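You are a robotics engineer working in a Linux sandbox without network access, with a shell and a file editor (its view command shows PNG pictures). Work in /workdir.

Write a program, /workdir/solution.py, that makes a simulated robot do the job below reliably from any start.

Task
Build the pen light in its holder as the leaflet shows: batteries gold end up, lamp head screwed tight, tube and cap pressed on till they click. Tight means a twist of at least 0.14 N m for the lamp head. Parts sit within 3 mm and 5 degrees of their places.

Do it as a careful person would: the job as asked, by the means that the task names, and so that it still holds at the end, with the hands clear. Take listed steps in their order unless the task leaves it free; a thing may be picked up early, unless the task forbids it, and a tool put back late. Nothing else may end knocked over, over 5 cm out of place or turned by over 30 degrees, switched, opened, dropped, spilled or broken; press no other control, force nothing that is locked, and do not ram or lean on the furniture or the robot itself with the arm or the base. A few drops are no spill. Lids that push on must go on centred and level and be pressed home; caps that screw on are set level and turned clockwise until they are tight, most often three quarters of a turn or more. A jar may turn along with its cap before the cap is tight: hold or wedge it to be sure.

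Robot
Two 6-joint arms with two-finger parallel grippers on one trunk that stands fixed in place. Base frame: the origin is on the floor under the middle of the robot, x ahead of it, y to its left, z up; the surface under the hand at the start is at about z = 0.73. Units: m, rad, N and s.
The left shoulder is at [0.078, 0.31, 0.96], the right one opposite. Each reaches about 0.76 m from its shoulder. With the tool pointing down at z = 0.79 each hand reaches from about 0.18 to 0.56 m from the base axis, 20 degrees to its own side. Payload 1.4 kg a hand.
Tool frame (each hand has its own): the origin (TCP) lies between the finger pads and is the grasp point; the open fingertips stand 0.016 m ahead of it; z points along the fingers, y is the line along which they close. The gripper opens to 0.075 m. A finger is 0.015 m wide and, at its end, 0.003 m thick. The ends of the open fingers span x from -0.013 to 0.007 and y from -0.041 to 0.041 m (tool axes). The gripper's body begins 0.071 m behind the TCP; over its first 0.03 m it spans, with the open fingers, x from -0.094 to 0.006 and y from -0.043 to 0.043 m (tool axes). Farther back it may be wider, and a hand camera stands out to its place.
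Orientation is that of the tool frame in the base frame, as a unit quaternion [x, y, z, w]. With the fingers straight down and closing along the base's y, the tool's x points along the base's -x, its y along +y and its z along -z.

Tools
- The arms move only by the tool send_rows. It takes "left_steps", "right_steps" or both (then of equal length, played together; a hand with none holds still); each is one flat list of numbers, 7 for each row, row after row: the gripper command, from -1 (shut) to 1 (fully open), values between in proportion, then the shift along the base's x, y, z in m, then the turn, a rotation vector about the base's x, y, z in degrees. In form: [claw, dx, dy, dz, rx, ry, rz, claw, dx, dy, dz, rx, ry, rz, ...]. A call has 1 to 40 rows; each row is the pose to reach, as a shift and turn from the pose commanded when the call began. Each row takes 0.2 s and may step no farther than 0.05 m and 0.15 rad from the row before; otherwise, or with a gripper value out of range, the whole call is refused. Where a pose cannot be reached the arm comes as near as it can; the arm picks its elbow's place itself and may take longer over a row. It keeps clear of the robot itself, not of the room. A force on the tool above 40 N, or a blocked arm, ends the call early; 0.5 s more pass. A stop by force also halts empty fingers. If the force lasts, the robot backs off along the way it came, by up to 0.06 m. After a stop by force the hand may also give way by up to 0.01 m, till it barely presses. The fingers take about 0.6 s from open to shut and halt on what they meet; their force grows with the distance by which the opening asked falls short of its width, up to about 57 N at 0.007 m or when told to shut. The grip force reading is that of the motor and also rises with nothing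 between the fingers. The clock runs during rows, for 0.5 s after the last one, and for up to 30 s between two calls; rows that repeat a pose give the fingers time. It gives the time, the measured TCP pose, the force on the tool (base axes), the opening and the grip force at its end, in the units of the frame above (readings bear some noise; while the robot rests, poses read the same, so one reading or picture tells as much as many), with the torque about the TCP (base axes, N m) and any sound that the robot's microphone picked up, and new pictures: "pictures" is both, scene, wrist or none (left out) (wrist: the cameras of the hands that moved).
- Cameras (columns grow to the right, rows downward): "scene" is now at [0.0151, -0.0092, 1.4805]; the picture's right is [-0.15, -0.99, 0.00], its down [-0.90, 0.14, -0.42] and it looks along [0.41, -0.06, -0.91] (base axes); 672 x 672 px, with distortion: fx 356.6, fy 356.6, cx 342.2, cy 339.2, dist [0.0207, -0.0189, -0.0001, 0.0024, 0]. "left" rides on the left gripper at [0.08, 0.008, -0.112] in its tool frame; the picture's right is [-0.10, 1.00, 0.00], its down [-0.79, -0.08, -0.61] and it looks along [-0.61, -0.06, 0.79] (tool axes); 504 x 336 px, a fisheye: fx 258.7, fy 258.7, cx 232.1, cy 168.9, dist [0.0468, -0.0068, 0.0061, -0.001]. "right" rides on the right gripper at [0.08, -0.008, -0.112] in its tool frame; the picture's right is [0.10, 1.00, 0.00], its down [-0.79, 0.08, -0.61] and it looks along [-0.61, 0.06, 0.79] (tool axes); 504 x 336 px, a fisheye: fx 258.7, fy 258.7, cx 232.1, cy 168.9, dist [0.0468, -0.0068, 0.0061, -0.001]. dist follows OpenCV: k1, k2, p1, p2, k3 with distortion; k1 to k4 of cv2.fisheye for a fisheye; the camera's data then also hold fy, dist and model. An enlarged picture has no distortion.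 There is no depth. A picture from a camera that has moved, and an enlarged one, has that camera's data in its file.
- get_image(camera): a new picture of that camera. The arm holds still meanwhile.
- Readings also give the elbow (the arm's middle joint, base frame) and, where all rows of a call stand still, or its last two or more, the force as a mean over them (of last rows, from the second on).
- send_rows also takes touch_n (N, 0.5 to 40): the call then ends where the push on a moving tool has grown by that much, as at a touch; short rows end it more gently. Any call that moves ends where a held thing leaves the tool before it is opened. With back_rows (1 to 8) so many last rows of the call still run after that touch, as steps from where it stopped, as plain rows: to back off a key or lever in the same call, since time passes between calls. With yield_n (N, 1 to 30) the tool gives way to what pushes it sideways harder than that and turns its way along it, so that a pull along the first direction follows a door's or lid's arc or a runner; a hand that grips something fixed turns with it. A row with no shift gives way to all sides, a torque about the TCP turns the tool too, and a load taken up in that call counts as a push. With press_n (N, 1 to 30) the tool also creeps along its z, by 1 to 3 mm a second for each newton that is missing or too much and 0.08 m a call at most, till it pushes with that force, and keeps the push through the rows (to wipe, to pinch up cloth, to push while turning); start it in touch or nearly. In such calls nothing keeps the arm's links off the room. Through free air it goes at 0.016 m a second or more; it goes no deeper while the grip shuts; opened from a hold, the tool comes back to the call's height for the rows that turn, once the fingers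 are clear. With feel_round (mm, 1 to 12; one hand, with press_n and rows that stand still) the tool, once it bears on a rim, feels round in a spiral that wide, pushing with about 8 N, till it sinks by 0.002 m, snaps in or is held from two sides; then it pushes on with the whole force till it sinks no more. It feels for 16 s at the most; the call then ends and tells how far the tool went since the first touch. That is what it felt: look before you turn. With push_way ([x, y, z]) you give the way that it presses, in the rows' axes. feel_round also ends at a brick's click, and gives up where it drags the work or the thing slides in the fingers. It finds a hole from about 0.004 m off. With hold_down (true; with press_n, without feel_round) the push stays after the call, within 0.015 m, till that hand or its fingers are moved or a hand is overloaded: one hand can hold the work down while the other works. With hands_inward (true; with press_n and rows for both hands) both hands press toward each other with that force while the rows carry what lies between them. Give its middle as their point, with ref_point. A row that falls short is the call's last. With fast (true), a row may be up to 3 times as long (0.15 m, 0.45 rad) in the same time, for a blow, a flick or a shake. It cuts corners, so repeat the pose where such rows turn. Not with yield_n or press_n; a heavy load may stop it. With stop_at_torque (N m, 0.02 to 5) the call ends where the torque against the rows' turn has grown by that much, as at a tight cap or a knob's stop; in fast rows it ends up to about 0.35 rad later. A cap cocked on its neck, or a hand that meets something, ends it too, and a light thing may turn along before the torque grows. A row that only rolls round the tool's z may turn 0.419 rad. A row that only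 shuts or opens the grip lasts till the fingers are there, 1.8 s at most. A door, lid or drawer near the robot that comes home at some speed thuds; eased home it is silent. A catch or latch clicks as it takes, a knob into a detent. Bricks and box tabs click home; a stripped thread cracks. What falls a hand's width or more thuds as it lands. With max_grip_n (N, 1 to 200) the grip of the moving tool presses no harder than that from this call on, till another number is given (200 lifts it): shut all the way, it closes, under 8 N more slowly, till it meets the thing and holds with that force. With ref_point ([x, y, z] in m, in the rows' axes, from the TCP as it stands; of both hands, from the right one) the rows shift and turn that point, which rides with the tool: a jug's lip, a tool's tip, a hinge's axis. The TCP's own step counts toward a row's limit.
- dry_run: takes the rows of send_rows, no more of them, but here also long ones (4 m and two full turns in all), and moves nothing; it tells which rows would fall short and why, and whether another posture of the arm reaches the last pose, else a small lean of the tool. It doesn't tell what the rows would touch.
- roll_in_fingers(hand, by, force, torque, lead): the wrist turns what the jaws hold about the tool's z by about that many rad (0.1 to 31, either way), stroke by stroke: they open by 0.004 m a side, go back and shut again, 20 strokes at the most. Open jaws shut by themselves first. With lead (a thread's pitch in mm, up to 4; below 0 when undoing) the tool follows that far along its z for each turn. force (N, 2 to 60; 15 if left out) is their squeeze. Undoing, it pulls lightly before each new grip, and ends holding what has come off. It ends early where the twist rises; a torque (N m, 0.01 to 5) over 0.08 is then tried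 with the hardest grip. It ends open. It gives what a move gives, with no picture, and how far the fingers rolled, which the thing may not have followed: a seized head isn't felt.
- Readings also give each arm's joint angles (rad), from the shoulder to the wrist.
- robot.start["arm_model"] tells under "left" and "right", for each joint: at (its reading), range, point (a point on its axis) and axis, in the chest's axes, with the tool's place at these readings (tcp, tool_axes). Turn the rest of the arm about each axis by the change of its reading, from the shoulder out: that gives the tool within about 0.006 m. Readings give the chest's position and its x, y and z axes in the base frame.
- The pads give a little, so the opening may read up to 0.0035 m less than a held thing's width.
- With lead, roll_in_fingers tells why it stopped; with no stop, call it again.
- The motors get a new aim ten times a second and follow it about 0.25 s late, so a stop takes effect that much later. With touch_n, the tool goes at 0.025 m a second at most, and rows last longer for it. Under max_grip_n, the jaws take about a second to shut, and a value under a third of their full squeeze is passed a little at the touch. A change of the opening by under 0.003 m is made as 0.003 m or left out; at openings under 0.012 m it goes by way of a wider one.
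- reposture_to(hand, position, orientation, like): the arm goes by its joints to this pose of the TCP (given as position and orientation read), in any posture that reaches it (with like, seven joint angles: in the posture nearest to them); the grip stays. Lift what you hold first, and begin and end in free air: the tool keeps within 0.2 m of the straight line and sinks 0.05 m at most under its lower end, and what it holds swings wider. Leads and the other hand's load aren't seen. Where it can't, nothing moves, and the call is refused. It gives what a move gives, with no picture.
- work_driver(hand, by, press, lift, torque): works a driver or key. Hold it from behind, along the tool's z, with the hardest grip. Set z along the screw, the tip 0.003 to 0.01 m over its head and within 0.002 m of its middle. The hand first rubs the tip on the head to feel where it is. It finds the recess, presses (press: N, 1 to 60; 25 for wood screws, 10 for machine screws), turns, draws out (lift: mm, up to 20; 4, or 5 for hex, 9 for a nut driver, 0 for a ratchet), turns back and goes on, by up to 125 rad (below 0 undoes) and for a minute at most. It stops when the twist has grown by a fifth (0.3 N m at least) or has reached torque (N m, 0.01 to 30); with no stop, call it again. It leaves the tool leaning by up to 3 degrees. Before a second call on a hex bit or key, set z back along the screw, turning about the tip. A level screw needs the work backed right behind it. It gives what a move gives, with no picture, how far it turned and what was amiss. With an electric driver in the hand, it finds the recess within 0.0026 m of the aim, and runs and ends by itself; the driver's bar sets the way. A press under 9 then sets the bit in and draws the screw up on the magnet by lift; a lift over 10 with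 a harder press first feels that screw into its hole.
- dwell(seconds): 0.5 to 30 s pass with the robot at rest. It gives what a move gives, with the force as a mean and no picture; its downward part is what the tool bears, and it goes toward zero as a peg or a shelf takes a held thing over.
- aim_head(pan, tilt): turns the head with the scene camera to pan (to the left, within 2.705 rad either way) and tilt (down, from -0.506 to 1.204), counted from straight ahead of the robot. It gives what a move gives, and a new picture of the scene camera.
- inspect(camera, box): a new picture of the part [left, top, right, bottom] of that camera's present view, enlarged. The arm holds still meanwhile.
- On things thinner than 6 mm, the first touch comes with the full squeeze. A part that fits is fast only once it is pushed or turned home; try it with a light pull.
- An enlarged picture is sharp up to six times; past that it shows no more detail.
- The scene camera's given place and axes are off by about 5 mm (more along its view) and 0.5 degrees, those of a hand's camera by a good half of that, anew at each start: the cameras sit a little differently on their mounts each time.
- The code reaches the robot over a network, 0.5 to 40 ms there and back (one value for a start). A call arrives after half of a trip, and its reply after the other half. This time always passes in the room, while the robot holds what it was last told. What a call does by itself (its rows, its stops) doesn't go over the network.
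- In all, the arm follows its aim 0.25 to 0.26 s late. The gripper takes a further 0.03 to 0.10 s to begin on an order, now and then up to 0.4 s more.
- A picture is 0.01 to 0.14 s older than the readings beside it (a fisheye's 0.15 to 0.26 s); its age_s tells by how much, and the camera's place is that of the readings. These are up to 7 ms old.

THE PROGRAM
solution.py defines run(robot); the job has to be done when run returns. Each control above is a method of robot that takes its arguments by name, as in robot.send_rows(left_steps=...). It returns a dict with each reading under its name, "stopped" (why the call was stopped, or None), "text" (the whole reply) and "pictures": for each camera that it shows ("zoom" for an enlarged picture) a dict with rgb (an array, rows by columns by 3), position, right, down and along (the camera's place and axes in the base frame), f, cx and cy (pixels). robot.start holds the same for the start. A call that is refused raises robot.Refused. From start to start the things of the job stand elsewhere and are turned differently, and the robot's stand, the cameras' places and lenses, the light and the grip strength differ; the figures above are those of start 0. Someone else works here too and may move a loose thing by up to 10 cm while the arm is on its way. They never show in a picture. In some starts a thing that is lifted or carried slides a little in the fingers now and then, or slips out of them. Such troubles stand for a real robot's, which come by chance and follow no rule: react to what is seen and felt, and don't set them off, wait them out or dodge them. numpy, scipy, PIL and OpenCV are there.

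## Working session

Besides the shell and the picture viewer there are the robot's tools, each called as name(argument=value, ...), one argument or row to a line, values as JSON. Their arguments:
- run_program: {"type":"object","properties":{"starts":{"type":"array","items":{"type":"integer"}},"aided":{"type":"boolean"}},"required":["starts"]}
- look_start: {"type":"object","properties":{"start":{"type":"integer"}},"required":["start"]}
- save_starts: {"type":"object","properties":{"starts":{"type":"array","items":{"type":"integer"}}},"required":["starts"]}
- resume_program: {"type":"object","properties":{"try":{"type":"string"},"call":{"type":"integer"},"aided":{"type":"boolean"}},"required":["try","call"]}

Start 0 reads:
time: 0.0
left_position: [0.2761, 0.4418, 0.9728]
left_orientation: [-0.008, 1.0, 0.0, -0.004]
left_ft_force: [0.8, 0.3, 0.1]
left_ft_torque: [0.0, 0.0, 0.01]
left_width: 0.075
left_grasp_force: 0.1
left_joint angles: [-0.499, 0.099, 0.0, 1.752, 1.297, 1.574, -0.483]
left_elbow: [0.1, 0.3222, 1.2228]
right_position: [0.2959, -0.153, 0.9728]
right_orientation: [-0.004, 1.0, 0.005, -0.003]
right_ft_force: [-0.2, -0.6, -0.5]
right_ft_torque: [0.02, -0.01, 0.0]
right_width: 0.075
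right_grasp_force: 0.0
right_joint angles: [0.478, 0.168, 0.0, 1.672, 1.302, 1.559, 0.469]
right_elbow: [0.1169, -0.27, 1.22]
chest position: [-0.0, -0.0, 0.96]
chest axes: [[1.0, 0.0, 0.0], [0.0, 1.0, 0.0], [0.0, 0.0, 1.0]]
head pan, tilt: [-0.15, 1.14]
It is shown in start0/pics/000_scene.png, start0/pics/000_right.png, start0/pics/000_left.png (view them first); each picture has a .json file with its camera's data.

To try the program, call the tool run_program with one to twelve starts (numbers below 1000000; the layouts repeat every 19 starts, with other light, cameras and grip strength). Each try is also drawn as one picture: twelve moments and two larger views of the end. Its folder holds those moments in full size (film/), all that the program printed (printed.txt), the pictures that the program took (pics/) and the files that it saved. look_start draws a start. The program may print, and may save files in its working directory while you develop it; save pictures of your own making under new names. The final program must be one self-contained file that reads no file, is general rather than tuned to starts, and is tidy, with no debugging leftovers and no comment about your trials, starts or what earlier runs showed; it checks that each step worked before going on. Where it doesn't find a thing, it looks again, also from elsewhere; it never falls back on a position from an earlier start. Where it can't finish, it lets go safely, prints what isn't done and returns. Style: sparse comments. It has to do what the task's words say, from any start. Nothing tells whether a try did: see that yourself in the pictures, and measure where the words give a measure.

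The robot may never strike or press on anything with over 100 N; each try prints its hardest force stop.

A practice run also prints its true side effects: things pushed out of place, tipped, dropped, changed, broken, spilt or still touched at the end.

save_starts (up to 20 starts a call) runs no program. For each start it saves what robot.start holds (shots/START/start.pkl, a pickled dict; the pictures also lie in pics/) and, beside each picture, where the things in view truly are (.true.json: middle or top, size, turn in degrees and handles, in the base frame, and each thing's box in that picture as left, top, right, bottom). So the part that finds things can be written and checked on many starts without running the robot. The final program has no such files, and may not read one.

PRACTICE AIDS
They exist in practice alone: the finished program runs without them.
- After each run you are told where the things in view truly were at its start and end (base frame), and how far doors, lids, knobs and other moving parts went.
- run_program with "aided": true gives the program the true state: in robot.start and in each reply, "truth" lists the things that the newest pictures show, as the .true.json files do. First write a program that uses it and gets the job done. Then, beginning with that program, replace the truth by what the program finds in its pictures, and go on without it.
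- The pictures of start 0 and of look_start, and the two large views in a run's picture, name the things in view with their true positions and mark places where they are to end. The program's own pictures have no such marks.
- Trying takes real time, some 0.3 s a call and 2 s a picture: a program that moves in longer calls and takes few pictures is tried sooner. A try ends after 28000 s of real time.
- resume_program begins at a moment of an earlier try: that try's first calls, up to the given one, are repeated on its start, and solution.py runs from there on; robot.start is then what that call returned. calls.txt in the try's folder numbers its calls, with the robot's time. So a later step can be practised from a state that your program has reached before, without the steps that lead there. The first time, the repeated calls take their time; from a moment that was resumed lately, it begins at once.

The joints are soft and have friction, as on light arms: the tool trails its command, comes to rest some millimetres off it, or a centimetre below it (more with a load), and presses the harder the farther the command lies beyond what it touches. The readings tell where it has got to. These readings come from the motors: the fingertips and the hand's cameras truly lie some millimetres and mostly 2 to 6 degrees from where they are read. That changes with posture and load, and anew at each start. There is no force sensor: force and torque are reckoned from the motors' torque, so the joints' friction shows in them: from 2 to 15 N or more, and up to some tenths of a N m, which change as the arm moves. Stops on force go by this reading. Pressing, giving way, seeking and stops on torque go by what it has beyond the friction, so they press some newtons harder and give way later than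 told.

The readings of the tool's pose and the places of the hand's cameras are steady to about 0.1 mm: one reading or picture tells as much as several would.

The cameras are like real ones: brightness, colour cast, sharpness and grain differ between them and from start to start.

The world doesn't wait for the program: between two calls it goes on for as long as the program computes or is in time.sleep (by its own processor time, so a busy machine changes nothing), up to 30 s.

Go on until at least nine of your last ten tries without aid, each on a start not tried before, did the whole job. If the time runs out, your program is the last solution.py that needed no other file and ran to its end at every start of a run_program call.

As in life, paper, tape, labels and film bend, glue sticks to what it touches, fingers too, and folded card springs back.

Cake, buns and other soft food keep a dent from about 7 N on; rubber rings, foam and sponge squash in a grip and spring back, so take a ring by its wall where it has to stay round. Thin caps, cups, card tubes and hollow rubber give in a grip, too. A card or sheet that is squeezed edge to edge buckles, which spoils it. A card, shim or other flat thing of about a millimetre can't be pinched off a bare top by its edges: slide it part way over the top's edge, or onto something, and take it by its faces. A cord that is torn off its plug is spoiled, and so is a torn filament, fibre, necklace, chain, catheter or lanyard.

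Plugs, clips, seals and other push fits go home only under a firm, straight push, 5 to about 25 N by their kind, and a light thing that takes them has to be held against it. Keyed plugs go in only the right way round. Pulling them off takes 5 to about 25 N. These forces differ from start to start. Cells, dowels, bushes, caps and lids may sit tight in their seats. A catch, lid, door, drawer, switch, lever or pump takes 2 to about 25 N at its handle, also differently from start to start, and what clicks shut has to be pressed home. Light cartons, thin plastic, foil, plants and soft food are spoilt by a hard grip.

```bash
cd /workdir; ls -laR . | head -50; cat start0/pics/*.json; nproc; free -g; python3 -c "import cv2, numpy, scipy; print(cv2.__version__, numpy.__version__, scipy.__version__)"; pip list 2>/dev/null
```

```text
.:
total 16
drwxr-xr-x  4 agent agent 4096 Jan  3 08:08 .
drwxr-xr-x 22 root  root  4096 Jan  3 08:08 ..
drwxr-xr-x  2 agent agent 4096 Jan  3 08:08 pics
drwxr-xr-x  3 agent agent 4096 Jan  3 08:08 start0

./pics:
total 8
drwxr-xr-x 2 agent agent 4096 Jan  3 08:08 .
drwxr-xr-x 4 agent agent 4096 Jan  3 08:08 ..

./start0:
total 12
drwxr-xr-x 3 agent agent 4096 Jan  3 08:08 .
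drwxr-xr-x 4 agent agent 4096 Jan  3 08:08 ..
drwxr-xr-x 2 agent agent 4096 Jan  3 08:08 pics

./start0/pics:
total 1052
drwxr-xr-x 2 agent agent   4096 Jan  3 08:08 .
drwxr-xr-x 3 agent agent   4096 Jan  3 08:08 ..
-rw-r--r-- 1 agent agent    276 Jan  1  1970 000_left.json
-rw-r--r-- 1 agent agent 219775 Jan  1  1970 000_left.png
-rw-r--r-- 1 agent agent    273 Jan  1  1970 000_right.json
-rw-r--r-- 1 agent agent 196343 Jan  1  1970 000_right.png
-rw-r--r-- 1 agent agent    279 Jan  1  1970 000_scene.json
-rw-r--r-- 1 agent agent 637153 Jan  1  1970 000_scene.png
{"position": [0.1952, 0.4478, 1.0845], "right": [0.0814, 0.9967, -0.0018], "down": [0.7917, -0.0636, 0.6075], "along": [0.6054, -0.0508, -0.7943], "f": 258.7, "cx": 232.1, "cy": 168.9, "fy": 258.7, "dist": [0.0468, -0.0068, 0.0061, -0.001], "model": "fisheye", "age_s": 0.173}{"position": [0.216, -0.1623, 1.086], "right": [-0.1056, 0.9943, 0.0102], "down": [0.7892, 0.0775, 0.6093], "along": [0.6051, 0.0724, -0.7929], "f": 258.7, "cx": 232.1, "cy": 168.9, "fy": 258.7, "dist": [0.0468, -0.0068, 0.0061, -0.001], "model": "fisheye", "age_s": 0.176}{"position": [0.0151, -0.0092, 1.4805], "right": [-0.1493, -0.9888, 0.0], "down": [-0.8983, 0.1357, -0.4179], "along": [0.4133, -0.0624, -0.9085], "f": 356.6, "cx": 342.2, "cy": 339.2, "fy": 356.6, "dist": [0.0207, -0.0189, -0.0001, 0.0024, 0], "model": "radial", "age_s": 0.017}2
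               total        used        free      shared  buff/cache   available
Mem:               3           0           3           0           0           3
Swap:              0           0           0
4.12.0 2.3.5 1.16.1
```

View /workdir/start0/pics/000_scene.png

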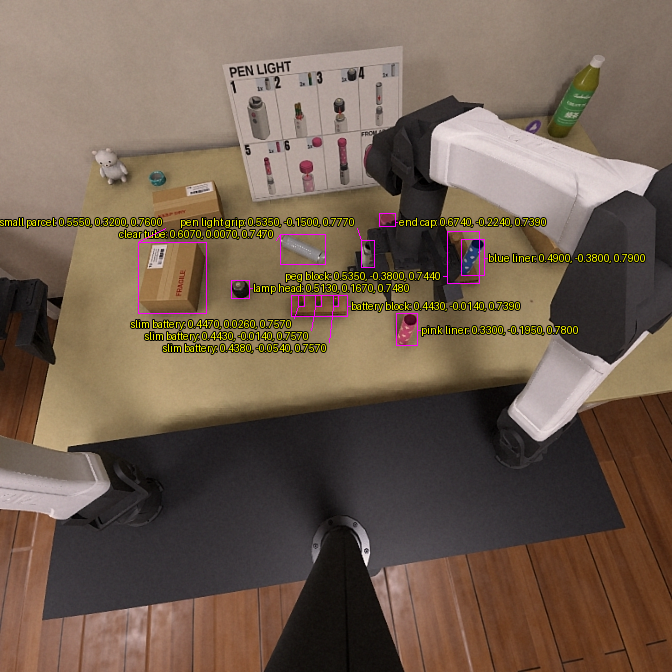

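View /workdir/start0/pics/000_right.png

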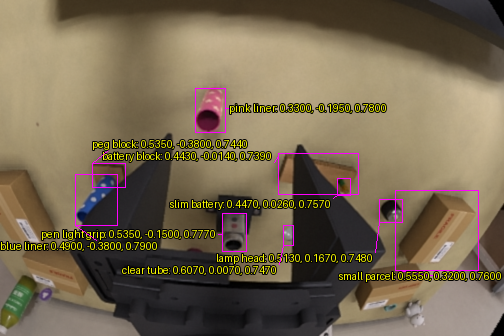

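View /workdir/start0/pics/000_left.png

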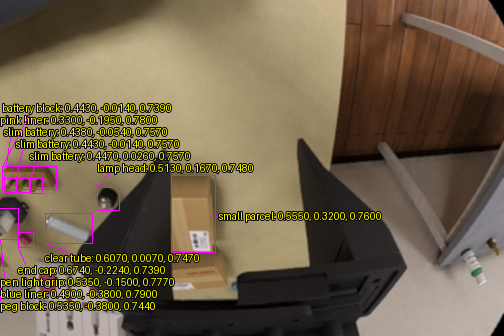

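save_starts(
  starts=[0,1,2,3,4,5,6,7,8,9,10,11,12,13,14,15,16,17,18],
)

```text
shots/0: start.pkl, pics/000_scene.true.json, pics/000_right.true.json, pics/000_left.true.json
shots/1: start.pkl, pics/000_scene.true.json, pics/000_right.true.json, pics/000_left.true.json
shots/2: start.pkl, pics/000_scene.true.json, pics/000_right.true.json, pics/000_left.true.json
shots/3: start.pkl, pics/000_scene.true.json, pics/000_right.true.json, pics/000_left.true.json
shots/4: start.pkl, pics/000_scene.true.json, pics/000_right.true.json, pics/000_left.true.json
shots/5: start.pkl, pics/000_scene.true.json, pics/000_right.true.json, pics/000_left.true.json
shots/6: start.pkl, pics/000_scene.true.json, pics/000_right.true.json, pics/000_left.true.json
shots/7: start.pkl, pics/000_scene.true.json, pics/000_right.true.json, pics/000_left.true.json
shots/8: start.pkl, pics/000_scene.true.json, pics/000_right.true.json, pics/000_left.true.json
shots/9: start.pkl, pics/000_scene.true.json, pics/000_right.true.json, pics/000_left.true.json
shots/10: start.pkl, pics/000_scene.true.json, pics/000_right.true.json, pics/000_left.true.json
shots/11: start.pkl, pics/000_scene.true.json, pics/000_right.true.json, pics/000_left.true.json
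shots/12: start.pkl, pics/000_scene.true.json, pics/000_right.true.json, pics/000_left.true.json
shots/13: start.pkl, pics/000_scene.true.json, pics/000_right.true.json, pics/000_left.true.json
shots/14: start.pkl, pics/000_scene.true.json, pics/000_right.true.json, pics/000_left.true.json
shots/15: start.pkl, pics/000_scene.true.json, pics/000_right.true.json, pics/000_left.true.json
shots/16: start.pkl, pics/000_scene.true.json, pics/000_right.true.json, pics/000_left.true.json
shots/17: start.pkl, pics/000_scene.true.json, pics/000_right.true.json, pics/000_left.true.json
shots/18: start.pkl, pics/000_scene.true.json, pics/000_right.true.json, pics/000_left.true.json
```

look_start(
  start=0,
)

```text
time: 0.0
left_position: [0.2761, 0.4418, 0.9728]
left_orientation: [-0.008, 1.0, 0.0, -0.004]
left_ft_force: [0.8, 0.3, 0.1]
left_ft_torque: [0.0, 0.0, 0.01]
left_width: 0.075
left_grasp_force: 0.1
left_joint angles: [-0.499, 0.099, 0.0, 1.752, 1.297, 1.574, -0.483]
left_elbow: [0.1, 0.3222, 1.2228]
right_position: [0.2959, -0.153, 0.9728]
right_orientation: [-0.004, 1.0, 0.005, -0.003]
right_ft_force: [-0.2, -0.6, -0.5]
right_ft_torque: [0.02, -0.01, 0.0]
right_width: 0.075
right_grasp_force: 0.0
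right_joint angles: [0.478, 0.168, 0.0, 1.672, 1.302, 1.559, 0.469]
right_elbow: [0.1169, -0.27, 1.22]
chest position: [-0.0, -0.0, 0.96]
chest axes: [[1.0, 0.0, 0.0], [0.0, 1.0, 0.0], [0.0, 0.0, 1.0]]
head pan, tilt: [-0.15, 1.14]
pictures: runs/002_start0/pics/000_scene.png, runs/002_start0/pics/000_right.png, runs/002_start0/pics/000_left.png
```

```bash
cd /workdir; ls -R shots/0 runs; cat shots/0/pics/000_scene.true.json; python3 -c "
import pickle
d=pickle.load(open('shots/0/start.pkl','rb'))
for k,v in d.items():
    if k=='pictures':
        for c,p in v.items(): print(c,{a:(b.shape if hasattr(b,'shape') else b) for a,b in p.items()})
    else: print(k,repr(v))
"
```

```text
runs:
002_start0

runs/002_start0:
pics

runs/002_start0/pics:
000_left.json
000_left.png
000_right.json
000_right.png
000_scene.json
000_scene.png

shots/0:
pics
start.pkl

shots/0/pics:
000_left.json
000_left.png
000_left.true.json
000_right.json
000_right.png
000_right.true.json
000_scene.json
000_scene.png
000_scene.true.json
{"time_s": 0.0, "things": [{"name": "slim battery", "centre": [0.447, 0.026, 0.757], "size": [0.01, 0.01, 0.044], "yaw": -97.0, "tilt": 0, "foot_top_z": [0.735, 0.779], "box": [298, 295, 304, 306]}, {"name": "slim battery", "centre": [0.443, -0.014, 0.757], "size": [0.01, 0.01, 0.044], "yaw": -97.0, "tilt": 0, "foot_top_z": [0.735, 0.779], "box": [315, 295, 321, 306]}, {"name": "slim battery", "centre": [0.438, -0.054, 0.757], "size": [0.01, 0.01, 0.044], "yaw": -97.0, "tilt": 0, "foot_top_z": [0.735, 0.779], "box": [333, 295, 338, 306]}, {"name": "pink liner", "centre": [0.33, -0.195, 0.78], "size": [0.028, 0.028, 0.1], "yaw": -147.0, "tilt": 0, "foot_top_z": [0.73, 0.83], "box": [396, 313, 417, 345]}, {"name": "lamp head", "centre": [0.513, 0.167, 0.748], "size":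 [0.038, 0.038, 0.036], "yaw": -172.0, "tilt": 0, "foot_top_z": [0.73, 0.766], "box": [231, 280, 249, 298]}, {"name": "clear tube", "centre": [0.607, 0.007, 0.747], "size": [0.034, 0.034, 0.112], "yaw": 142.0, "tilt": 90, "foot_top_z": [0.73, 0.764], "box": [280, 234, 325, 264]}, {"name": "end cap", "centre": [0.674, -0.224, 0.739], "size": [0.04, 0.04, 0.019], "yaw": -150.0, "tilt": 0, "foot_top_z": [0.73, 0.749], "box": [379, 213, 395, 226]}, {"name": "battery block", "centre": [0.443, -0.014, 0.739], "size": [0.13, 0.044, 0.018], "yaw": -97.0, "tilt": 0, "foot_top_z": [0.73, 0.748], "box": [291, 295, 347, 316]}, {"name": "pen light grip", "centre": [0.535, -0.15, 0.777], "size": [0.037, 0.037, 0.087], "yaw": -90.0, "tilt": 0, "foot_top_z": [0.734, 0.821], "box": [361, 240, 374, 267]}, {"name": "blue liner", "centre": [0.49, -0.38, 0.79], "size": [0.028, 0.028, 0.1], "yaw": -90.0, "tilt": 0, "foot_top_z": [0.74, 0.84], "box": [461, 239, 484, 275]}, {"name": "small parcel", "centre": [0.555, 0.32, 0.76], "size": [0.16, 0.11, 0.06], "yaw": -6.0, "tilt": 0, "foot_top_z": [0.73, 0.79], "box": [138, 242, 206, 313]}, {"name": "peg block", "centre": [0.535, -0.38, 0.744], "size": [0.06, 0.15, 0.028], "yaw": -90.0, "tilt": 0, "foot_top_z": [0.73, 0.758], "box": [447, 231, 479, 283]}]}stopped None
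text 'time: 0.0\nleft_position: [0.2761, 0.4418, 0.9728]\nleft_orientation: [-0.008, 1.0, 0.0, -0.004]\nleft_ft_force: [0.8, 0.3, 0.1]\nleft_ft_torque: [0.0, 0.0, 0.01]\nleft_width: 0.075\nleft_grasp_force: 0.1\nleft_joint angles: [-0.499, 0.099, 0.0, 1.752, 1.297, 1.574, -0.483]\nleft_elbow: [0.1, 0.3222, 1.2228]\nright_position: [0.2959, -0.153, 0.9728]\nright_orientation: [-0.004, 1.0, 0.005, -0.003]\nright_ft_force: [-0.2, -0.6, -0.5]\nright_ft_torque: [0.02, -0.01, 0.0]\nright_width: 0.075\nright_grasp_force: 0.0\nright_joint angles: [0.478, 0.168, 0.0, 1.672, 1.302, 1.559, 0.469]\nright_elbow: [0.1169, -0.27, 1.22]\nchest position: [-0.0, -0.0, 0.96]\nchest axes: [[1.0, 0.0, 0.0], [0.0, 1.0, 0.0], [0.0, 0.0, 1.0]]\nhead pan, tilt: [-0.15, 1.14]'
time 0.0
left_position [0.2761, 0.4418, 0.9728]
left_orientation [-0.008, 1.0, 0.0, -0.004]
left_ft_force [0.8, 0.3, 0.1]
left_ft_torque [0.0, 0.0, 0.01]
left_width 0.075
left_grasp_force 0.1
left_joint angles [-0.499, 0.099, 0.0, 1.752, 1.297, 1.574, -0.483]
left_elbow [0.1, 0.3222, 1.2228]
right_position [0.2959, -0.153, 0.9728]
right_orientation [-0.004, 1.0, 0.005, -0.003]
right_ft_force [-0.2, -0.6, -0.5]
right_ft_torque [0.02, -0.01, 0.0]
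right_width 0.075
right_grasp_force 0.0
right_joint angles [0.478, 0.168, 0.0, 1.672, 1.302, 1.559, 0.469]
right_elbow [0.1169, -0.27, 1.22]
chest position [-0.0, -0.0, 0.96]
chest axes [[1.0, 0.0, 0.0], [0.0, 1.0, 0.0], [0.0, 0.0, 1.0]]
head pan, tilt [-0.15, 1.14]
scene {'position': (3,), 'right': (3,), 'down': (3,), 'along': (3,), 'f': 356.6, 'cx': 342.2, 'cy': 339.2, 'fy': 356.6, 'dist': (5,), 'model': 'radial', 'age_s': 0.017, 'rgb': (672, 672, 3)}
right {'position': (3,), 'right': (3,), 'down': (3,), 'along': (3,), 'f': 258.7, 'cx': 232.1, 'cy': 168.9, 'fy': 258.7, 'dist': (4,), 'model': 'fisheye', 'age_s': 0.176, 'rgb': (336, 504, 3)}
left {'position': (3,), 'right': (3,), 'down': (3,), 'along': (3,), 'f': 258.7, 'cx': 232.1, 'cy': 168.9, 'fy': 258.7, 'dist': (4,), 'model': 'fisheye', 'age_s': 0.173, 'rgb': (336, 504, 3)}
arm_model {'left': {'at': [-0.49951, 0.09913, 0.0, 1.75214, 1.29695, 1.57376, -0.48311], 'range': [[-2.58309, 3.01942], [-1.53589, 2.05949], [0.0, 0.0], [0.03491, 3.05433], [-1.53589, 1.53589], [0.03491, 3.10669], [-2.05949, 2.05949]], 'point': [[0.06, 0.3, -0.0409], [0.0776, 0.3096, 0.0], [0.0776, 0.3096, 0.0], [0.1005, 0.3221, 0.2627], [0.3217, 0.4428, 0.2526], [0.356, 0.4615, 0.1783], [0.321, 0.4426, 0.1433]], 'axis': [[0.0, 0.0, -1.0], [-0.4791, 0.8778, 0.0], [0.0, 0.0, 0.0], [-0.4791, 0.8778, 0.0], [-0.4791, 0.8778, 0.0], [0.8778, 0.4791, -0.0065], [0.0071, 0.0005, 1.0]], 'slides': [False, False, False, False, False, False, False], 'tcp': [0.2761, 0.4418, 0.0126], 'tool_axes': [[-0.9998, -0.0165, 0.0071], [-0.0165, 0.9999, -0.0004], [-0.0071, -0.0005, -1.0]]}, 'right': {'at': [0.47839, 0.16825, 0.0, 1.67168, 1.30184, 1.55875, 0.47002], 'range': [[-2.58309, 3.01942], [-1.53589, 2.05949], [0.0, 0.0], [0.03491, 3.05433], [-1.53589, 1.53589], [0.03491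, 3.10669], [-2.05949, 2.05949]], 'point': [[0.06, -0.3, -0.0409], [0.0777, -0.2908, 0.0], [0.0777, -0.2908, 0.0], [0.117, -0.2704, 0.2603], [0.3408, -0.1544, 0.253], [0.3759, -0.1362, 0.179], [0.3406, -0.154, 0.1437]], 'axis': [[0.0, 0.0, 1.0], [-0.4603, 0.8878, 0.0], [0.0, 0.0, 0.0], [-0.4603, 0.8878, 0.0], [-0.4603, 0.8878, 0.0], [-0.8878, -0.4603, 0.0002], [-0.0057, 0.0106, -0.9999]], 'slides': [False, False, False, False, False, False, False], 'tcp': [0.2959, -0.153, 0.0129], 'tool_axes': [[-1.0, -0.0084, 0.0056], [-0.0083, 0.9999, 0.0106], [-0.0057, 0.0106, -0.9999]]}}
```

```bash
cd /workdir; python3 -c "
import json
for s in range(19):
    seen={}
    for c in ['scene','right','left']:
        d=json.load(open(f'shots/{s}/pics/000_{c}.true.json'))
        for t in (d if isinstance(d,list) else d['things']):
            t=dict(t); t.pop('box',None)
            seen[json.dumps(t)]=1
    print('==',s)
    for k in sorted(seen): print(k)
" | cut -c1-230 | head -120
```

```text
== 0
{"name": "battery block", "centre": [0.443, -0.014, 0.739], "size": [0.13, 0.044, 0.018], "yaw": -97.0, "tilt": 0, "foot_top_z": [0.73, 0.748]}
{"name": "blue liner", "centre": [0.49, -0.38, 0.79], "size": [0.028, 0.028, 0.1], "yaw": -90.0, "tilt": 0, "foot_top_z": [0.74, 0.84]}
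{"name": "clear tube", "centre": [0.607, 0.007, 0.747], "size": [0.034, 0.034, 0.112], "yaw": 142.0, "tilt": 90, "foot_top_z": [0.73, 0.764]}
{"name": "end cap", "centre": [0.674, -0.224, 0.739], "size": [0.04, 0.04, 0.019], "yaw": -150.0, "tilt": 0, "foot_top_z": [0.73, 0.749]}
{"name": "lamp head", "centre": [0.513, 0.167, 0.748], "size": [0.038, 0.038, 0.036], "yaw": -172.0, "tilt": 0, "foot_top_z": [0.73, 0.766]}
{"name": "peg block", "centre": [0.535, -0.38, 0.744], "size": [0.06, 0.15, 0.028], "yaw": -90.0, "tilt": 0, "foot_top_z": [0.73, 0.758]}
{"name": "pen light grip", "centre": [0.535, -0.15, 0.777], "size": [0.037, 0.037, 0.087], "yaw": -90.0, "tilt": 0, "foot_top_z": [0.734, 0.821]}
{"name": "pink liner", "centre": [0.33, -0.195, 0.78], "size": [0.028, 0.028, 0.1], "yaw": -147.0, "tilt": 0, "foot_top_z": [0.73, 0.83]}
{"name": "slim battery", "centre": [0.438, -0.054, 0.757], "size": [0.01, 0.01, 0.044], "yaw": -97.0, "tilt": 0, "foot_top_z": [0.735, 0.779]}
{"name": "slim battery", "centre": [0.443, -0.014, 0.757], "size": [0.01, 0.01, 0.044], "yaw": -97.0, "tilt": 0, "foot_top_z": [0.735, 0.779]}
{"name": "slim battery", "centre": [0.447, 0.026, 0.757], "size": [0.01, 0.01, 0.044], "yaw": -97.0, "tilt": 0, "foot_top_z": [0.735, 0.779]}
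{"name": "small parcel", "centre": [0.555, 0.32, 0.76], "size": [0.16, 0.11, 0.06], "yaw": -6.0, "tilt": 0, "foot_top_z": [0.73, 0.79]}
== 1
{"name": "battery block", "centre": [0.394, 0.077, 0.739], "size": [0.13, 0.044, 0.018], "yaw": -73.0, "tilt": 0, "foot_top_z": [0.73, 0.748]}
{"name": "blue liner", "centre": [0.49, -0.23, 0.79], "size": [0.028, 0.028, 0.1], "yaw": -90.0, "tilt": 0, "foot_top_z": [0.74, 0.84]}
{"name": "clear tube", "centre": [0.548, -0.12, 0.747], "size": [0.034, 0.034, 0.112], "yaw": -70.0, "tilt": 90, "foot_top_z": [0.73, 0.764]}
{"name": "end cap", "centre": [0.399, -0.115, 0.739], "size": [0.04, 0.04, 0.019], "yaw": -66.0, "tilt": 0, "foot_top_z": [0.73, 0.749]}
{"name": "lamp head", "centre": [0.523, 0.13, 0.748], "size": [0.038, 0.038, 0.036], "yaw": -32.0, "tilt": 0, "foot_top_z": [0.73, 0.766]}
{"name": "peg block", "centre": [0.535, -0.23, 0.744], "size": [0.06, 0.15, 0.028], "yaw": -90.0, "tilt": 0, "foot_top_z": [0.73, 0.758]}
{"name": "pen light grip", "centre": [0.535, 0.0, 0.777], "size": [0.037, 0.037, 0.087], "yaw": -90.0, "tilt": 0, "foot_top_z": [0.734, 0.821]}
{"name": "pink liner", "centre": [0.563, -0.323, 0.78], "size": [0.028, 0.028, 0.1], "yaw": 175.0, "tilt": 0, "foot_top_z": [0.73, 0.83]}
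{"name": "slim battery", "centre": [0.383, 0.116, 0.757], "size": [0.01, 0.01, 0.044], "yaw": -73.0, "tilt": 0, "foot_top_z": [0.735, 0.779]}
{"name": "slim battery", "centre": [0.394, 0.077, 0.757], "size": [0.01, 0.01, 0.044], "yaw": -73.0, "tilt": 0, "foot_top_z": [0.735, 0.779]}
{"name": "slim battery", "centre": [0.406, 0.039, 0.757], "size": [0.01, 0.01, 0.044], "yaw": -73.0, "tilt": 0, "foot_top_z": [0.735, 0.779]}
{"name": "small parcel", "centre": [0.575, -0.48, 0.76], "size": [0.16, 0.11, 0.06], "yaw": 7.0, "tilt": 0, "foot_top_z": [0.73, 0.79]}
== 2
{"name": "battery block", "centre": [0.466, 0.16, 0.739], "size": [0.13, 0.044, 0.018], "yaw": -81.0, "tilt": 0, "foot_top_z": [0.73, 0.748]}
{"name": "blue liner", "centre": [0.49, -0.23, 0.79], "size": [0.028, 0.028, 0.1], "yaw": -90.0, "tilt": 0, "foot_top_z": [0.74, 0.84]}
{"name": "clear tube", "centre": [0.551, 0.131, 0.747], "size": [0.034, 0.034, 0.112], "yaw": 11.0, "tilt": 90, "foot_top_z": [0.73, 0.764]}
{"name": "end cap", "centre": [0.363, 0.077, 0.739], "size": [0.04, 0.04, 0.019], "yaw": 20.0, "tilt": 0, "foot_top_z": [0.73, 0.749]}
{"name": "lamp head", "centre": [0.639, 0.11, 0.748], "size": [0.038, 0.038, 0.036], "yaw": 146.0, "tilt": 0, "foot_top_z": [0.73, 0.766]}
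{"name": "peg block", "centre": [0.535, -0.23, 0.744], "size": [0.06, 0.15, 0.028], "yaw": -90.0, "tilt": 0, "foot_top_z": [0.73, 0.758]}
{"name": "pen light grip", "centre": [0.535, 0.0, 0.777], "size": [0.037, 0.037, 0.087], "yaw": -90.0, "tilt": 0, "foot_top_z": [0.734, 0.821]}
{"name": "pink liner", "centre": [0.642, -0.197, 0.78], "size": [0.028, 0.028, 0.1], "yaw": 102.0, "tilt": 0, "foot_top_z": [0.73, 0.83]}
{"name": "slim battery", "centre": [0.459, 0.2, 0.757], "size": [0.01, 0.01, 0.044], "yaw": -81.0, "tilt": 0, "foot_top_z": [0.735, 0.779]}
{"name": "slim battery", "centre": [0.466, 0.16, 0.757], "size": [0.01, 0.01, 0.044], "yaw": -81.0, "tilt": 0, "foot_top_z": [0.735, 0.779]}
{"name": "slim battery", "centre": [0.472, 0.121, 0.757], "size": [0.01, 0.01, 0.044], "yaw": -81.0, "tilt": 0, "foot_top_z": [0.735, 0.779]}
{"name": "small parcel", "centre": [0.555, 0.47, 0.76], "size": [0.16, 0.11, 0.06], "yaw": -6.0, "tilt": 0, "foot_top_z": [0.73, 0.79]}
{"name": "small parcel", "centre": [0.575, -0.48, 0.76], "size": [0.16, 0.11, 0.06], "yaw": 7.0, "tilt": 0, "foot_top_z": [0.73, 0.79]}
== 3
{"name": "battery block", "centre": [0.573, 0.196, 0.739], "size": [0.13, 0.044, 0.018], "yaw": -89.0, "tilt": 0, "foot_top_z": [0.73, 0.748]}
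{"name": "blue liner", "centre": [0.54, -0.23, 0.79], "size": [0.028, 0.028, 0.1], "yaw": -90.0, "tilt": 0, "foot_top_z": [0.74, 0.84]}
{"name": "clear tube", "centre": [0.657, 0.064, 0.747], "size": [0.034, 0.034, 0.112], "yaw": -73.0, "tilt": 90, "foot_top_z": [0.73, 0.764]}
{"name": "end cap", "centre": [0.474, 0.166, 0.739], "size": [0.04, 0.04, 0.019], "yaw": -147.0, "tilt": 0, "foot_top_z": [0.73, 0.749]}
{"name": "lamp head", "centre": [0.503, 0.329, 0.748], "size": [0.038, 0.038, 0.036], "yaw": 38.0, "tilt": 0, "foot_top_z": [0.73, 0.766]}
{"name": "peg block", "centre": [0.585, -0.23, 0.744], "size": [0.06, 0.15, 0.028], "yaw": -90.0, "tilt": 0, "foot_top_z": [0.73, 0.758]}
{"name": "pink liner", "centre": [0.479, -0.014, 0.78], "size": [0.028, 0.028, 0.1], "yaw": -27.0, "tilt": 0, "foot_top_z": [0.73, 0.83]}
{"name": "slim battery", "centre": [0.572, 0.236, 0.757], "size": [0.01, 0.01, 0.044], "yaw": -89.0, "tilt": 0, "foot_top_z": [0.735, 0.779]}
{"name": "slim battery", "centre": [0.573, 0.156, 0.757], "size": [0.01, 0.01, 0.044], "yaw": -89.0, "tilt": 0, "foot_top_z": [0.735, 0.779]}
{"name": "slim battery", "centre": [0.573, 0.196, 0.757], "size": [0.01, 0.01, 0.044], "yaw": -89.0, "tilt": 0, "foot_top_z": [0.735, 0.779]}
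{"name": "small parcel", "centre": [0.625, -0.48, 0.76], "size": [0.16, 0.11, 0.06], "yaw": 7.0, "tilt": 0, "foot_top_z": [0.73, 0.79]}
== 4
{"name": "blue liner", "centre": [0.49, -0.28, 0.79], "size": [0.028, 0.028, 0.1], "yaw": -90.0, "tilt": 0, "foot_top_z": [0.74, 0.84]}
{"name": "clear tube", "centre": [0.654, -0.235, 0.747], "size": [0.034, 0.034, 0.112], "yaw": -174.0, "tilt": 90, "foot_top_z": [0.73, 0.764]}
{"name": "end cap", "centre": [0.365, -0.198, 0.739], "size": [0.04, 0.04, 0.019], "yaw": -150.0, "tilt": 0, "foot_top_z": [0.73, 0.749]}
{"name": "lamp head", "centre": [0.35, 0.032, 0.748], "size": [0.038, 0.038, 0.036], "yaw": -29.0, "tilt": 0, "foot_top_z": [0.73, 0.766]}
{"name": "peg block", "centre": [0.535, -0.28, 0.744], "size": [0.06, 0.15, 0.028], "yaw": -90.0, "tilt": 0, "foot_top_z": [0.73, 0.758]}
{"name": "pink liner", "centre": [0.463, -0.112, 0.78], "size": [0.028, 0.028, 0.1], "yaw": 161.0, "tilt": 0, "foot_top_z": [0.73, 0.83]}
{"name": "slim battery", "centre": [0.494, 0.092, 0.757], "size": [0.01, 0.01, 0.044], "yaw": -111.0, "tilt": 0, "foot_top_z": [0.735, 0.779]}
{"name": "slim battery", "centre": [0.508, 0.129, 0.757], "size": [0.01, 0.01, 0.044], "yaw": -111.0, "tilt": 0, "foot_top_z": [0.735, 0.779]}
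{"name": "slim battery", "centre": [0.523, 0.167, 0.757], "size": [0.01, 0.01, 0.044], "yaw": -111.0, "tilt": 0, "foot_top_z": [0.735, 0.779]}
{"name": "small parcel", "centre": [0.555, 0.42, 0.76], "size": [0.16, 0.11, 0.06], "yaw": -6.0, "tilt": 0, "foot_top_z": [0.73, 0.79]}
{"name": "small parcel", "centre": [0.575, -0.53, 0.76], "size": [0.16, 0.11, 0.06], "yaw": 7.0, "tilt": 0, "foot_top_z": [0.73, 0.79]}
== 5
{"name": "battery block", "centre": [0.552, 0.171, 0.739], "size": [0.13, 0.044, 0.018], "yaw": -98.0, "tilt": 0, "foot_top_z": [0.73, 0.748]}
{"name": "blue liner", "centre": [0.54, -0.28, 0.79], "size": [0.028, 0.028, 0.1], "yaw": -90.0, "tilt": 0, "foot_top_z": [0.74, 0.84]}
{"name": "clear tube", "centre": [0.617, -0.145, 0.747], "size": [0.034, 0.034, 0.112], "yaw": 94.0, "tilt": 90, "foot_top_z": [0.73, 0.764]}
{"name": "end cap", "centre": [0.469, -0.107, 0.739], "size": [0.04, 0.04, 0.019], "yaw": 176.0, "tilt": 0, "foot_top_z": [0.73, 0.749]}
{"name": "lamp head", "centre": [0.534, 0.05, 0.748], "size": [0.038, 0.038, 0.036], "yaw": 77.0, "tilt": 0, "foot_top_z": [0.73, 0.766]}
{"name": "peg block", "centre": [0.585, -0.28, 0.744], "size": [0.06, 0.15, 0.028], "yaw": -90.0, "tilt": 0, "foot_top_z": [0.73, 0.758]}
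{"name": "pen light grip", "centre": [0.585, -0.05, 0.777], "size": [0.037, 0.037, 0.087], "yaw": -90.0, "tilt": 0, "foot_top_z": [0.734, 0.821]}
{"name": "pink liner", "centre": [0.506, -0.054, 0.78], "size": [0.028, 0.028, 0.1], "yaw": 3.0, "tilt": 0, "foot_top_z": [0.73, 0.83]}
{"name": "slim battery", "centre": [0.547, 0.132, 0.757], "size": [0.01, 0.01, 0.044], "yaw": -98.0, "tilt": 0, "foot_top_z": [0.735, 0.779]}
{"name": "slim battery", "centre": [0.552, 0.171, 0.757], "size": [0.01, 0.01, 0.044], "yaw": -98.0, "tilt": 0, "foot_top_z": [0.735, 0.779]}
{"name": "slim battery", "centre": [0.558, 0.211, 0.757], "size": [0.01, 0.01, 0.044], "yaw": -98.0, "tilt": 0, "foot_top_z": [0.735, 0.779]}
{"name": "small parcel", "centre": [0.605, 0.42, 0.76], "size": [0.16, 0.11, 0.06], "yaw": -6.0, "tilt": 0, "foot_top_z": [0.73, 0.79]}
== 6
{"name": "battery block", "centre": [0.433, -0.004, 0.739], "size": [0.13, 0.044, 0.018], "yaw": -106.0, "tilt": 0, "foot_top_z": [0.73, 0.748]}
{"name": "blue liner", "centre": [0.49, -0.33, 0.79], "size": [0.028, 0.028, 0.1], "yaw": -90.0, "tilt": 0, "foot_top_z": [0.74, 0.84]}
{"name": "clear tube", "centre": [0.33, -0.217, 0.747], "size": [0.034, 0.034, 0.112], "yaw": -133.0, "tilt": 90, "foot_top_z": [0.73, 0.764]}
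{"name": "end cap", "centre": [0.479, -0.166, 0.739], "size": [0.04, 0.04, 0.019], "yaw": -155.0, "tilt": 0, "foot_top_z": [0.73, 0.749]}
{"name": "lamp head", "centre": [0.532, 0.059, 0.748], "size": [0.038, 0.038, 0.036], "yaw": 177.0, "tilt": 0, "foot_top_z": [0.73, 0.766]}
{"name": "peg block", "centre": [0.535, -0.33, 0.744], "size": [0.06, 0.15, 0.028], "yaw": -90.0, "tilt": 0, "foot_top_z": [0.73, 0.758]}
{"name": "pen light grip", "centre": [0.535, -0.1, 0.777], "size": [0.037, 0.037, 0.087], "yaw": -90.0, "tilt": 0, "foot_top_z": [0.734, 0.821]}
{"name": "pink liner", "centre": [0.637, -0.171, 0.78], "size": [0.028, 0.028, 0.1], "yaw": -16.0, "tilt": 0, "foot_top_z": [0.73, 0.83]}
{"name": "slim battery", "centre": [0.422, -0.042, 0.757], "size": [0.01, 0.01, 0.044], "yaw": -106.0, "tilt": 0, "foot_top_z": [0.735, 0.779]}
{"name": "slim battery", "centre": [0.433, -0.004, 0.757], "size": [0.01, 0.01, 0.044], "yaw": -106.0, "tilt": 0, "foot_top_z": [0.735, 0.779]}
{"name": "slim battery", "centre": [0.445, 0.035, 0.757], "size": [0.01, 0.01, 0.044], "yaw": -106.0, "tilt": 0, "foot_top_z": [0.735, 0.779]}
{"name": "small parcel", "centre": [0.555, 0.37, 0.76], "size": [0.16, 0.11, 0.06], "yaw": -6.0, "tilt": 0, "foot_top_z": [0.73, 0.79]}
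== 7
{"name": "blue liner", "centre": [0.49, -0.33, 0.79], "size": [0.028, 0.028, 0.1], "yaw": -90.0, "tilt": 0, "foot_top_z": [0.74, 0.84]}
{"name": "clear tube", "centre": [0.41, -0.223, 0.747], "size": [0.034, 0.034, 0.112], "yaw": -66.0, "tilt": 90, "foot_top_z": [0.73, 0.764]}
{"name": "end cap", "centre": [0.583, 0.03, 0.739], "size": [0.04, 0.04, 0.019], "yaw": -114.0, "tilt": 0, "foot_top_z": [0.73, 0.749]}
{"name": "lamp head", "centre": [0.518, -0.232, 0.748], "size": [0.038, 0.038, 0.036], "yaw": 158.0, "tilt": 0, "foot_top_z": [0.73, 0.766]}
{"name": "peg block", "centre": [0.535, -0.33, 0.744], "size": [0.06, 0.15, 0.028], "yaw": -90.0, "tilt": 0, "foot_top_z": [0.73, 0.758]}
{"name": "pink liner", "centre": [0.656, -0.353, 0.78], "size": [0.028, 0.028, 0.1], "yaw": -45.0, "tilt": 0, "foot_top_z": [0.73, 0.83]}
{"name": "slim battery", "centre": [0.47, 0.151, 0.757], "size": [0.01, 0.01, 0.044], "yaw": -71.0, "tilt": 0, "foot_top_z": [0.735, 0.779]}
{"name": "slim battery", "centre": [0.483, 0.113, 0.757], "size": [0.01, 0.01, 0.044], "yaw": -71.0, "tilt": 0, "foot_top_z": [0.735, 0.779]}
{"name": "slim battery", "centre": [0.495, 0.075, 0.757], "size": [0.01, 0.01, 0.044], "yaw": -71.0, "tilt": 0, "foot_top_z": [0.735, 0.779]}
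{"name": "small parcel", "centre": [0.555, 0.37, 0.76], "size": [0.16, 0.11, 0.06], "yaw": -6.0, "tilt": 0, "foot_top_z": [0.73, 0.79]}
{"name": "small parcel", "centre": [0.575, -0.58, 0.76], "size": [0.16, 0.11, 0.06], "yaw": 7.0, "tilt": 0, "foot_top_z": [0.73, 0.79]}
== 8
{"name": "battery block", "centre": [0.423, 0.125, 0.739], "size": [0.13, 0.044, 0.018], "yaw": -52.0, "tilt": 0, "foot_top_z": [0.73, 0.748]}
{"name": "blue liner", "centre": [0.49, -0.28, 0.79], "size": [0.028, 0.028, 0.1], "yaw": -90.0, "tilt": 0, "foot_top_z": [0.74, 0.84]}
{"name": "clear tube", "centre": [0.483, -0.172, 0.747], "size": [0.034, 0.034, 0.112], "yaw": 175.0, "tilt": 90, "foot_top_z": [0.73, 0.764]}
{"name": "end cap", "centre": [0.413, -0.019, 0.739], "size": [0.04, 0.04, 0.019], "yaw": 171.0, "tilt": 0, "foot_top_z": [0.73, 0.749]}
{"name": "lamp head", "centre": [0.623, -0.203, 0.748], "size": [0.038, 0.038, 0.036], "yaw": 30.0, "tilt": 0, "foot_top_z": [0.73, 0.766]}
{"name": "peg block", "centre": [0.535, -0.28, 0.744], "size": [0.06, 0.15, 0.028], "yaw": -90.0, "tilt": 0, "foot_top_z": [0.73, 0.758]}
{"name": "pen light grip", "centre": [0.535, -0.05, 0.777], "size": [0.037, 0.037, 0.087], "yaw": -90.0, "tilt": 0, "foot_top_z": [0.734, 0.821]}
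{"name": "pink liner", "centre": [0.685, -0.092, 0.78], "size": [0.028, 0.028, 0.1], "yaw": 57.0, "tilt": 0, "foot_top_z": [0.73, 0.83]}
{"name": "slim battery", "centre": [0.399, 0.156, 0.757], "size": [0.01, 0.01, 0.044], "yaw": -52.0, "tilt": 0, "foot_top_z": [0.735, 0.779]}
{"name": "slim battery", "centre": [0.423, 0.125, 0.757], "size": [0.01, 0.01, 0.044], "yaw": -52.0, "tilt": 0, "foot_top_z": [0.735, 0.779]}
{"name": "slim battery", "centre": [0.448, 0.093, 0.757], "size": [0.01, 0.01, 0.044], "yaw": -52.0, "tilt": 0, "foot_top_z": [0.735, 0.779]}
{"name": "small parcel", "centre": [0.555, 0.42, 0.76], "size": [0.16, 0.11, 0.06], "yaw": -6.0, "tilt": 0, "foot_top_z": [0.73, 0.79]}
== 9
{"name": "blue liner", "centre": [0.49, -0.18, 0.79], "size": [0.028, 0.028, 0.1], "yaw": -90.0, "tilt": 0, "foot_top_z": [0.74, 0.84]}
{"name": "clear tube", "centre": [0.649, -0.049, 0.747], "size": [0.034, 0.034, 0.112], "yaw": -157.0, "tilt": 90, "foot_top_z": [0.73, 0.764]}
{"name": "end cap", "centre": [0.55, -0.305, 0.739], "size": [0.04, 0.04, 0.019], "yaw": 17.0, "tilt": 0, "foot_top_z": [0.73, 0.749]}
{"name": "lamp head", "centre": [0.503, 0.137, 0.748], "size": [0.038, 0.038, 0.036], "yaw": -97.0, "tilt": 0, "foot_top_z": [0.73, 0.766]}Exception ignored on flushing sys.stdout:
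BrokenPipeError: [Errno 32] Broken pipe
```

```bash
cd /workdir; cat > solution.py <<'EOF'
import numpy as np
def run(robot):
    rows=[]
    for i in range(1,11):
        rows+= [1,-0.03*i/10,-0.32*i/10,0.03*i/10,0,0,0]
    r=robot.send_rows(right_steps=rows,pictures="both")
    print(r['text']); print(r.keys())
    print(r.get('truth'))
    for box in [[215,35,415,215],[220,50,320,135],[310,45,410,130],[230,125,330,205],[320,115,410,195],
                [330,215,410,295],[280,270,360,335],[215,260,270,315],[270,215,335,280],[360,195,415,250],[430,215,510,295],[375,300,435,360]]:
        r=robot.inspect(camera="scene",box=box)
        print(r['text'])
        p=r['pictures']['zoom']; print({k:(v.shape if k=='rgb' else v) for k,v in p.items()})
EOF
```

```text
(no output)
```

run_program(
  starts=[0],
  aided=true,
)

```text
start 0: the program ran to its end; ended at 3 s after 13 calls; force stops 0; side effects: none; picture: runs/003_start0/film.png
truly, at the start (base frame, m): slim battery middle [0.447, 0.026, 0.757], turned -97.0 degrees; slim battery middle [0.443, -0.014, 0.757], turned -97.0 degrees; slim battery middle [0.438, -0.054, 0.757], turned -97.0 degrees; pink liner middle [0.33, -0.195, 0.78], turned -147.0 degrees; lamp head middle [0.513, 0.167, 0.748], turned -172.0 degrees; clear tube middle [0.607, 0.007, 0.747], turned 142.0 degrees; end cap middle [0.674, -0.224, 0.739], turned -150.0 degrees; battery block middle [0.443, -0.014, 0.739], turned -97.0 degrees; pen light grip middle [0.535, -0.15, 0.777], turned -90.0 degrees; blue liner middle [0.49, -0.38, 0.79], turned -90.0 degrees; small parcel middle [0.555, 0.32, 0.76], turned -6.0 degrees; peg block middle [0.535, -0.38, 0.744], turned -90.0 degrees
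truly, at the end (base frame, m): slim battery middle [0.447, 0.026, 0.757], turned -97.0 degrees; slim battery middle [0.443, -0.014, 0.757], turned -97.0 degrees; slim battery middle [0.438, -0.054, 0.757], turned -97.0 degrees; pink liner middle [0.33, -0.195, 0.78], turned -147.0 degrees; lamp head middle [0.513, 0.167, 0.748], turned -172.0 degrees; clear tube middle [0.607, 0.007, 0.747], turned 142.0 degrees; end cap middle [0.674, -0.224, 0.739], turned -150.0 degrees; blue liner middle [0.49, -0.38, 0.79], turned -90.0 degrees; small parcel middle [0.555, 0.32, 0.76], turned -6.0 degrees; peg block middle [0.535, -0.38, 0.744], turned -90.0 degrees; small parcel middle [0.575, -0.63, 0.76], turned 7.0 degrees
 'age_s': 0.036, 'rgb': (672, 672, 3)}
7.48 times; it has an f, cx and cy of its own
{'position': array([ 0.0152, -0.0092,  1.4805]), 'right': array([-0.1494, -0.9888,  0.    ]), 'down': array([-0.8983,  0.1357, -0.4179]), 'along': array([ 0.4132, -0.0624, -0.9085]), 'f': 2669.1, 'cx': 167.7, 'cy': 1708.2, 'age_s': 0.033, 'rgb': (672, 672, 3)}
8.41 times; it has an f, cx and cy of its own
{'position': array([ 0.0151, -0.0092,  1.4805]), 'right': array([-0.1494, -0.9888,  0.    ]), 'down': array([-0.8983,  0.1357, -0.4179]), 'along': array([ 0.4133, -0.0624, -0.9085]), 'f': 2999.2, 'cx': 103.3, 'cy': 1042.6, 'age_s': 0.043, 'rgb': (672, 672, 3)}
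8.39 times; it has an f, cx and cy of its own
{'position': array([ 0.0151, -0.0092,  1.4805]), 'right': array([-0.1494, -0.9888,  0.    ]), 'down': array([-0.8983,  0.1357, -0.4179]), 'along': array([ 0.4133, -0.0624, -0.9085]), 'f': 2992.7, 'cx': 522.6, 'cy': 643.7, 'age_s': 0.039, 'rgb': (672, 672, 3)}
12.22 times; it has an f, cx and cy of its own
{'position': array([ 0.0151, -0.0092,  1.4805]), 'right': array([-0.1494, -0.9888,  0.    ]), 'down': array([-0.8983,  0.1357, -0.4179]), 'along': array([ 0.4133, -0.0624, -0.9085]), 'f': 4358.2, 'cx': 1554.9, 'cy': 966.9, 'age_s': 0.036, 'rgb': (672, 672, 3)}
10.33 times; it has an f, cx and cy of its own
{'position': array([ 0.0151, -0.0092,  1.4805]), 'right': array([-0.1494, -0.9888,  0.    ]), 'down': array([-0.8983,  0.1357, -0.4179]), 'along': array([ 0.4133, -0.0624, -0.9085]), 'f': 3684.6, 'cx': 746.5, 'cy': 1282.2, 'age_s': 0.022, 'rgb': (672, 672, 3)}
12.24 times; it has an f, cx and cy of its own
{'position': array([ 0.0151, -0.0092,  1.4805]), 'right': array([-0.1494, -0.9888,  0.    ]), 'down': array([-0.8983,  0.1357, -0.4179]), 'along': array([ 0.4132, -0.0624, -0.9085]), 'f': 4365.0, 'cx': -215.7, 'cy': 1759.8, 'age_s': 0.042, 'rgb': (672, 672, 3)}
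8.43 times; it has an f, cx and cy of its own
{'position': array([ 0.0151, -0.0092,  1.4805]), 'right': array([-0.1494, -0.9888,  0.    ]), 'down': array([-0.8983,  0.1357, -0.4179]), 'along': array([ 0.4132, -0.0624, -0.9085]), 'f': 3005.7, 'cx': -734.0, 'cy': 1041.9, 'age_s': 0.029, 'rgb': (672, 672, 3)}
11.21 times; it has an f, cx and cy of its own
{'position': array([ 0.0151, -0.0092,  1.4805]), 'right': array([-0.1494, -0.9888,  0.    ]), 'down': array([-0.8983,  0.1357, -0.4179]), 'along': array([ 0.4132, -0.0624, -0.9085]), 'f': 3996.1, 'cx': -365.9, 'cy': 438.9, 'age_s': 0.025, 'rgb': (672, 672, 3)}
```

```bash
cd /workdir; ls -R runs/003_start0; head -c 3000 runs/003_start0/printed.txt; cat runs/003_start0/calls.txt
```

```text
runs/003_start0:
calls.txt
film
film.png
pics
printed.txt
solution.py

runs/003_start0/film:
00_0s.png
01_0s.png
02_0s.png
03_3s.png
04_3s.png
05_3s.png
06_3s.png
07_3s.png
08_3s.png
09_3s.png
10_3s.png
11_3s.png

runs/003_start0/pics:
000_left.json
000_left.png
000_right.json
000_right.png
000_scene.json
000_scene.png
001_right.json
001_right.png
001_scene.json
001_scene.png
002_zoom.json
002_zoom.png
003_zoom.json
003_zoom.png
004_zoom.json
004_zoom.png
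005_zoom.json
005_zoom.png
006_zoom.json
006_zoom.png
007_zoom.json
007_zoom.png
008_zoom.json
008_zoom.png
009_zoom.json
009_zoom.png
010_zoom.json
010_zoom.png
011_zoom.json
011_zoom.png
012_zoom.json
012_zoom.png
013_zoom.json
013_zoom.png
time: 2.5
left_position: [0.2761, 0.4418, 0.9728]
left_orientation: [-0.009, 1.0, 0.0, -0.004]
left_ft_force: [0.0, -0.2, 1.1]
left_ft_torque: [-0.01, -0.02, -0.02]
left_width: 0.075
left_grasp_force: 0.1
left_joint angles: [-0.499, 0.099, 0.0, 1.752, 1.297, 1.574, -0.483]
left_elbow: [0.1011, 0.322, 1.223]
right_position: [0.2658, -0.4715, 1.0034]
right_orientation: [0.01, 1.0, -0.004, 0.001]
right_ft_force: [-2.7, 1.8, -1.4]
right_ft_torque: [-0.03, -0.07, -0.05]
right_width: 0.075
right_grasp_force: 0.1
right_joint angles: [-0.6, 0.115, 0.0, 1.609, 1.41, 1.578, -0.579]
right_elbow: [0.1021, -0.3289, 1.222]
right joints allow a turn about the tool's z of: [2.793, -1.396]
chest position: [-0.0, -0.0, 0.96]
chest axes: [[1.0, 0.0, 0.0], [0.0, 1.0, 0.0], [0.0, 0.0, 1.0]]
head pan, tilt: [-0.15, 1.14]
dict_keys(['stopped', 'text', 'time', 'left_position', 'left_orientation', 'left_ft_force', 'left_ft_torque', 'left_width', 'left_grasp_force', 'left_joint angles', 'left_elbow', 'right_position', 'right_orientation', 'right_ft_force', 'right_ft_torque', 'right_width', 'right_grasp_force', 'right_joint angles', 'right_elbow', "right joints allow a turn about the tool's z of", 'chest position', 'chest axes', 'head pan, tilt', 'truth', 'pictures'])
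[{'name': 'slim battery', 'centre': [0.447, 0.026, 0.757], 'size': [0.01, 0.01, 0.044], 'yaw': -97.0, 'tilt': 0, 'foot_top_z': [0.735, 0.779]}, {'name': 'slim battery', 'centre': [0.443, -0.014, 0.757], 'size': [0.01, 0.01, 0.044], 'yaw': -97.0, 'tilt': 0, 'foot_top_z': [0.735, 0.779]}, {'name': 'slim battery', 'centre': [0.438, -0.054, 0.757], 'size': [0.01, 0.01, 0.044], 'yaw': -97.0, 'tilt': 0, 'foot_top_z': [0.735, 0.779]}, {'name': 'pink liner', 'centre': [0.33, -0.195, 0.78], 'size': [0.028, 0.028, 0.1], 'yaw': -147.0, 'tilt': 0, 'foot_top_z': [0.73, 0.83]}, {'name': 'lamp head', 'centre': [0.513, 0.167, 0.748], 'size': [0.038, 0.038, 0.036], 'yaw': -172.0, 'tilt': 0, 'foot_top_z': [0.73, 0.766]}, {'name': 'clear tube', 'centre': [0.607, 0.007, 0.747], 'size': [0.034, 0.034, 0.112], 'yaw': 142.0, 'tilt': 90, 'foot_top_z': [0.73, 0.764]}, {'name': 'end cap', 'centre': [0.674, -0.224, 0.739], 'size': [0.04, 0.04, 0.019], 'yaw': -150.0, 'tilt': 0, 'foot_top_z': [0.73, 0.749]}, {'name': 'blue liner', 'centre': [0.49, -0.38, 0.79], 'size': [0.028, 0.028, 0.1], 'yaw': -90.0, 'tilt': 0, 'foot_top_z': [0.74, 0.84]}, {'name': 'small parcel', 'centre': [0.555, 0.32, 0.76], 'size': [0.16, 0.11, 0.06], 'yaw': -6.0, 'tilt': 0, 'foot_top_z': [0.73, 0.79]}, {'name': 'peg block', 'centre': [0.535, -0.38, 0.744], 'size': [0.06, 0.15, 0.028], 'yaw': -90.0, 'tilt': 0, 'foot_top_z': [0.73, 0.758]}, {'name': 'small parcel', 'centre': [0.575, -0.63, 0.76], 'size': [0.16, 0.11, 0.06], 'yaw': 7.0, 'tilt': 0, 'foot_top_z': [0.73, 0.79]}]
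3.36 times; it has an f, cx and cy of its own
{'position': array([ 0.0151, -0.0092,  1.4805]), 'right': array([-0.1494, -0.9888,  0.    ]), 'down': array([-0.8983,  0.1357, -0.4179]), 'along': 1 2.5 s send_rows
2 2.6 s inspect
3 2.6 s inspect
4 2.6 s inspect
5 2.6 s inspect
6 2.7 s inspect
7 2.7 s inspect
8 2.7 s inspect
9 2.7 s inspect
10 2.8 s inspect
11 2.8 s inspect
12 2.8 s inspect
13 2.8 s inspect
```

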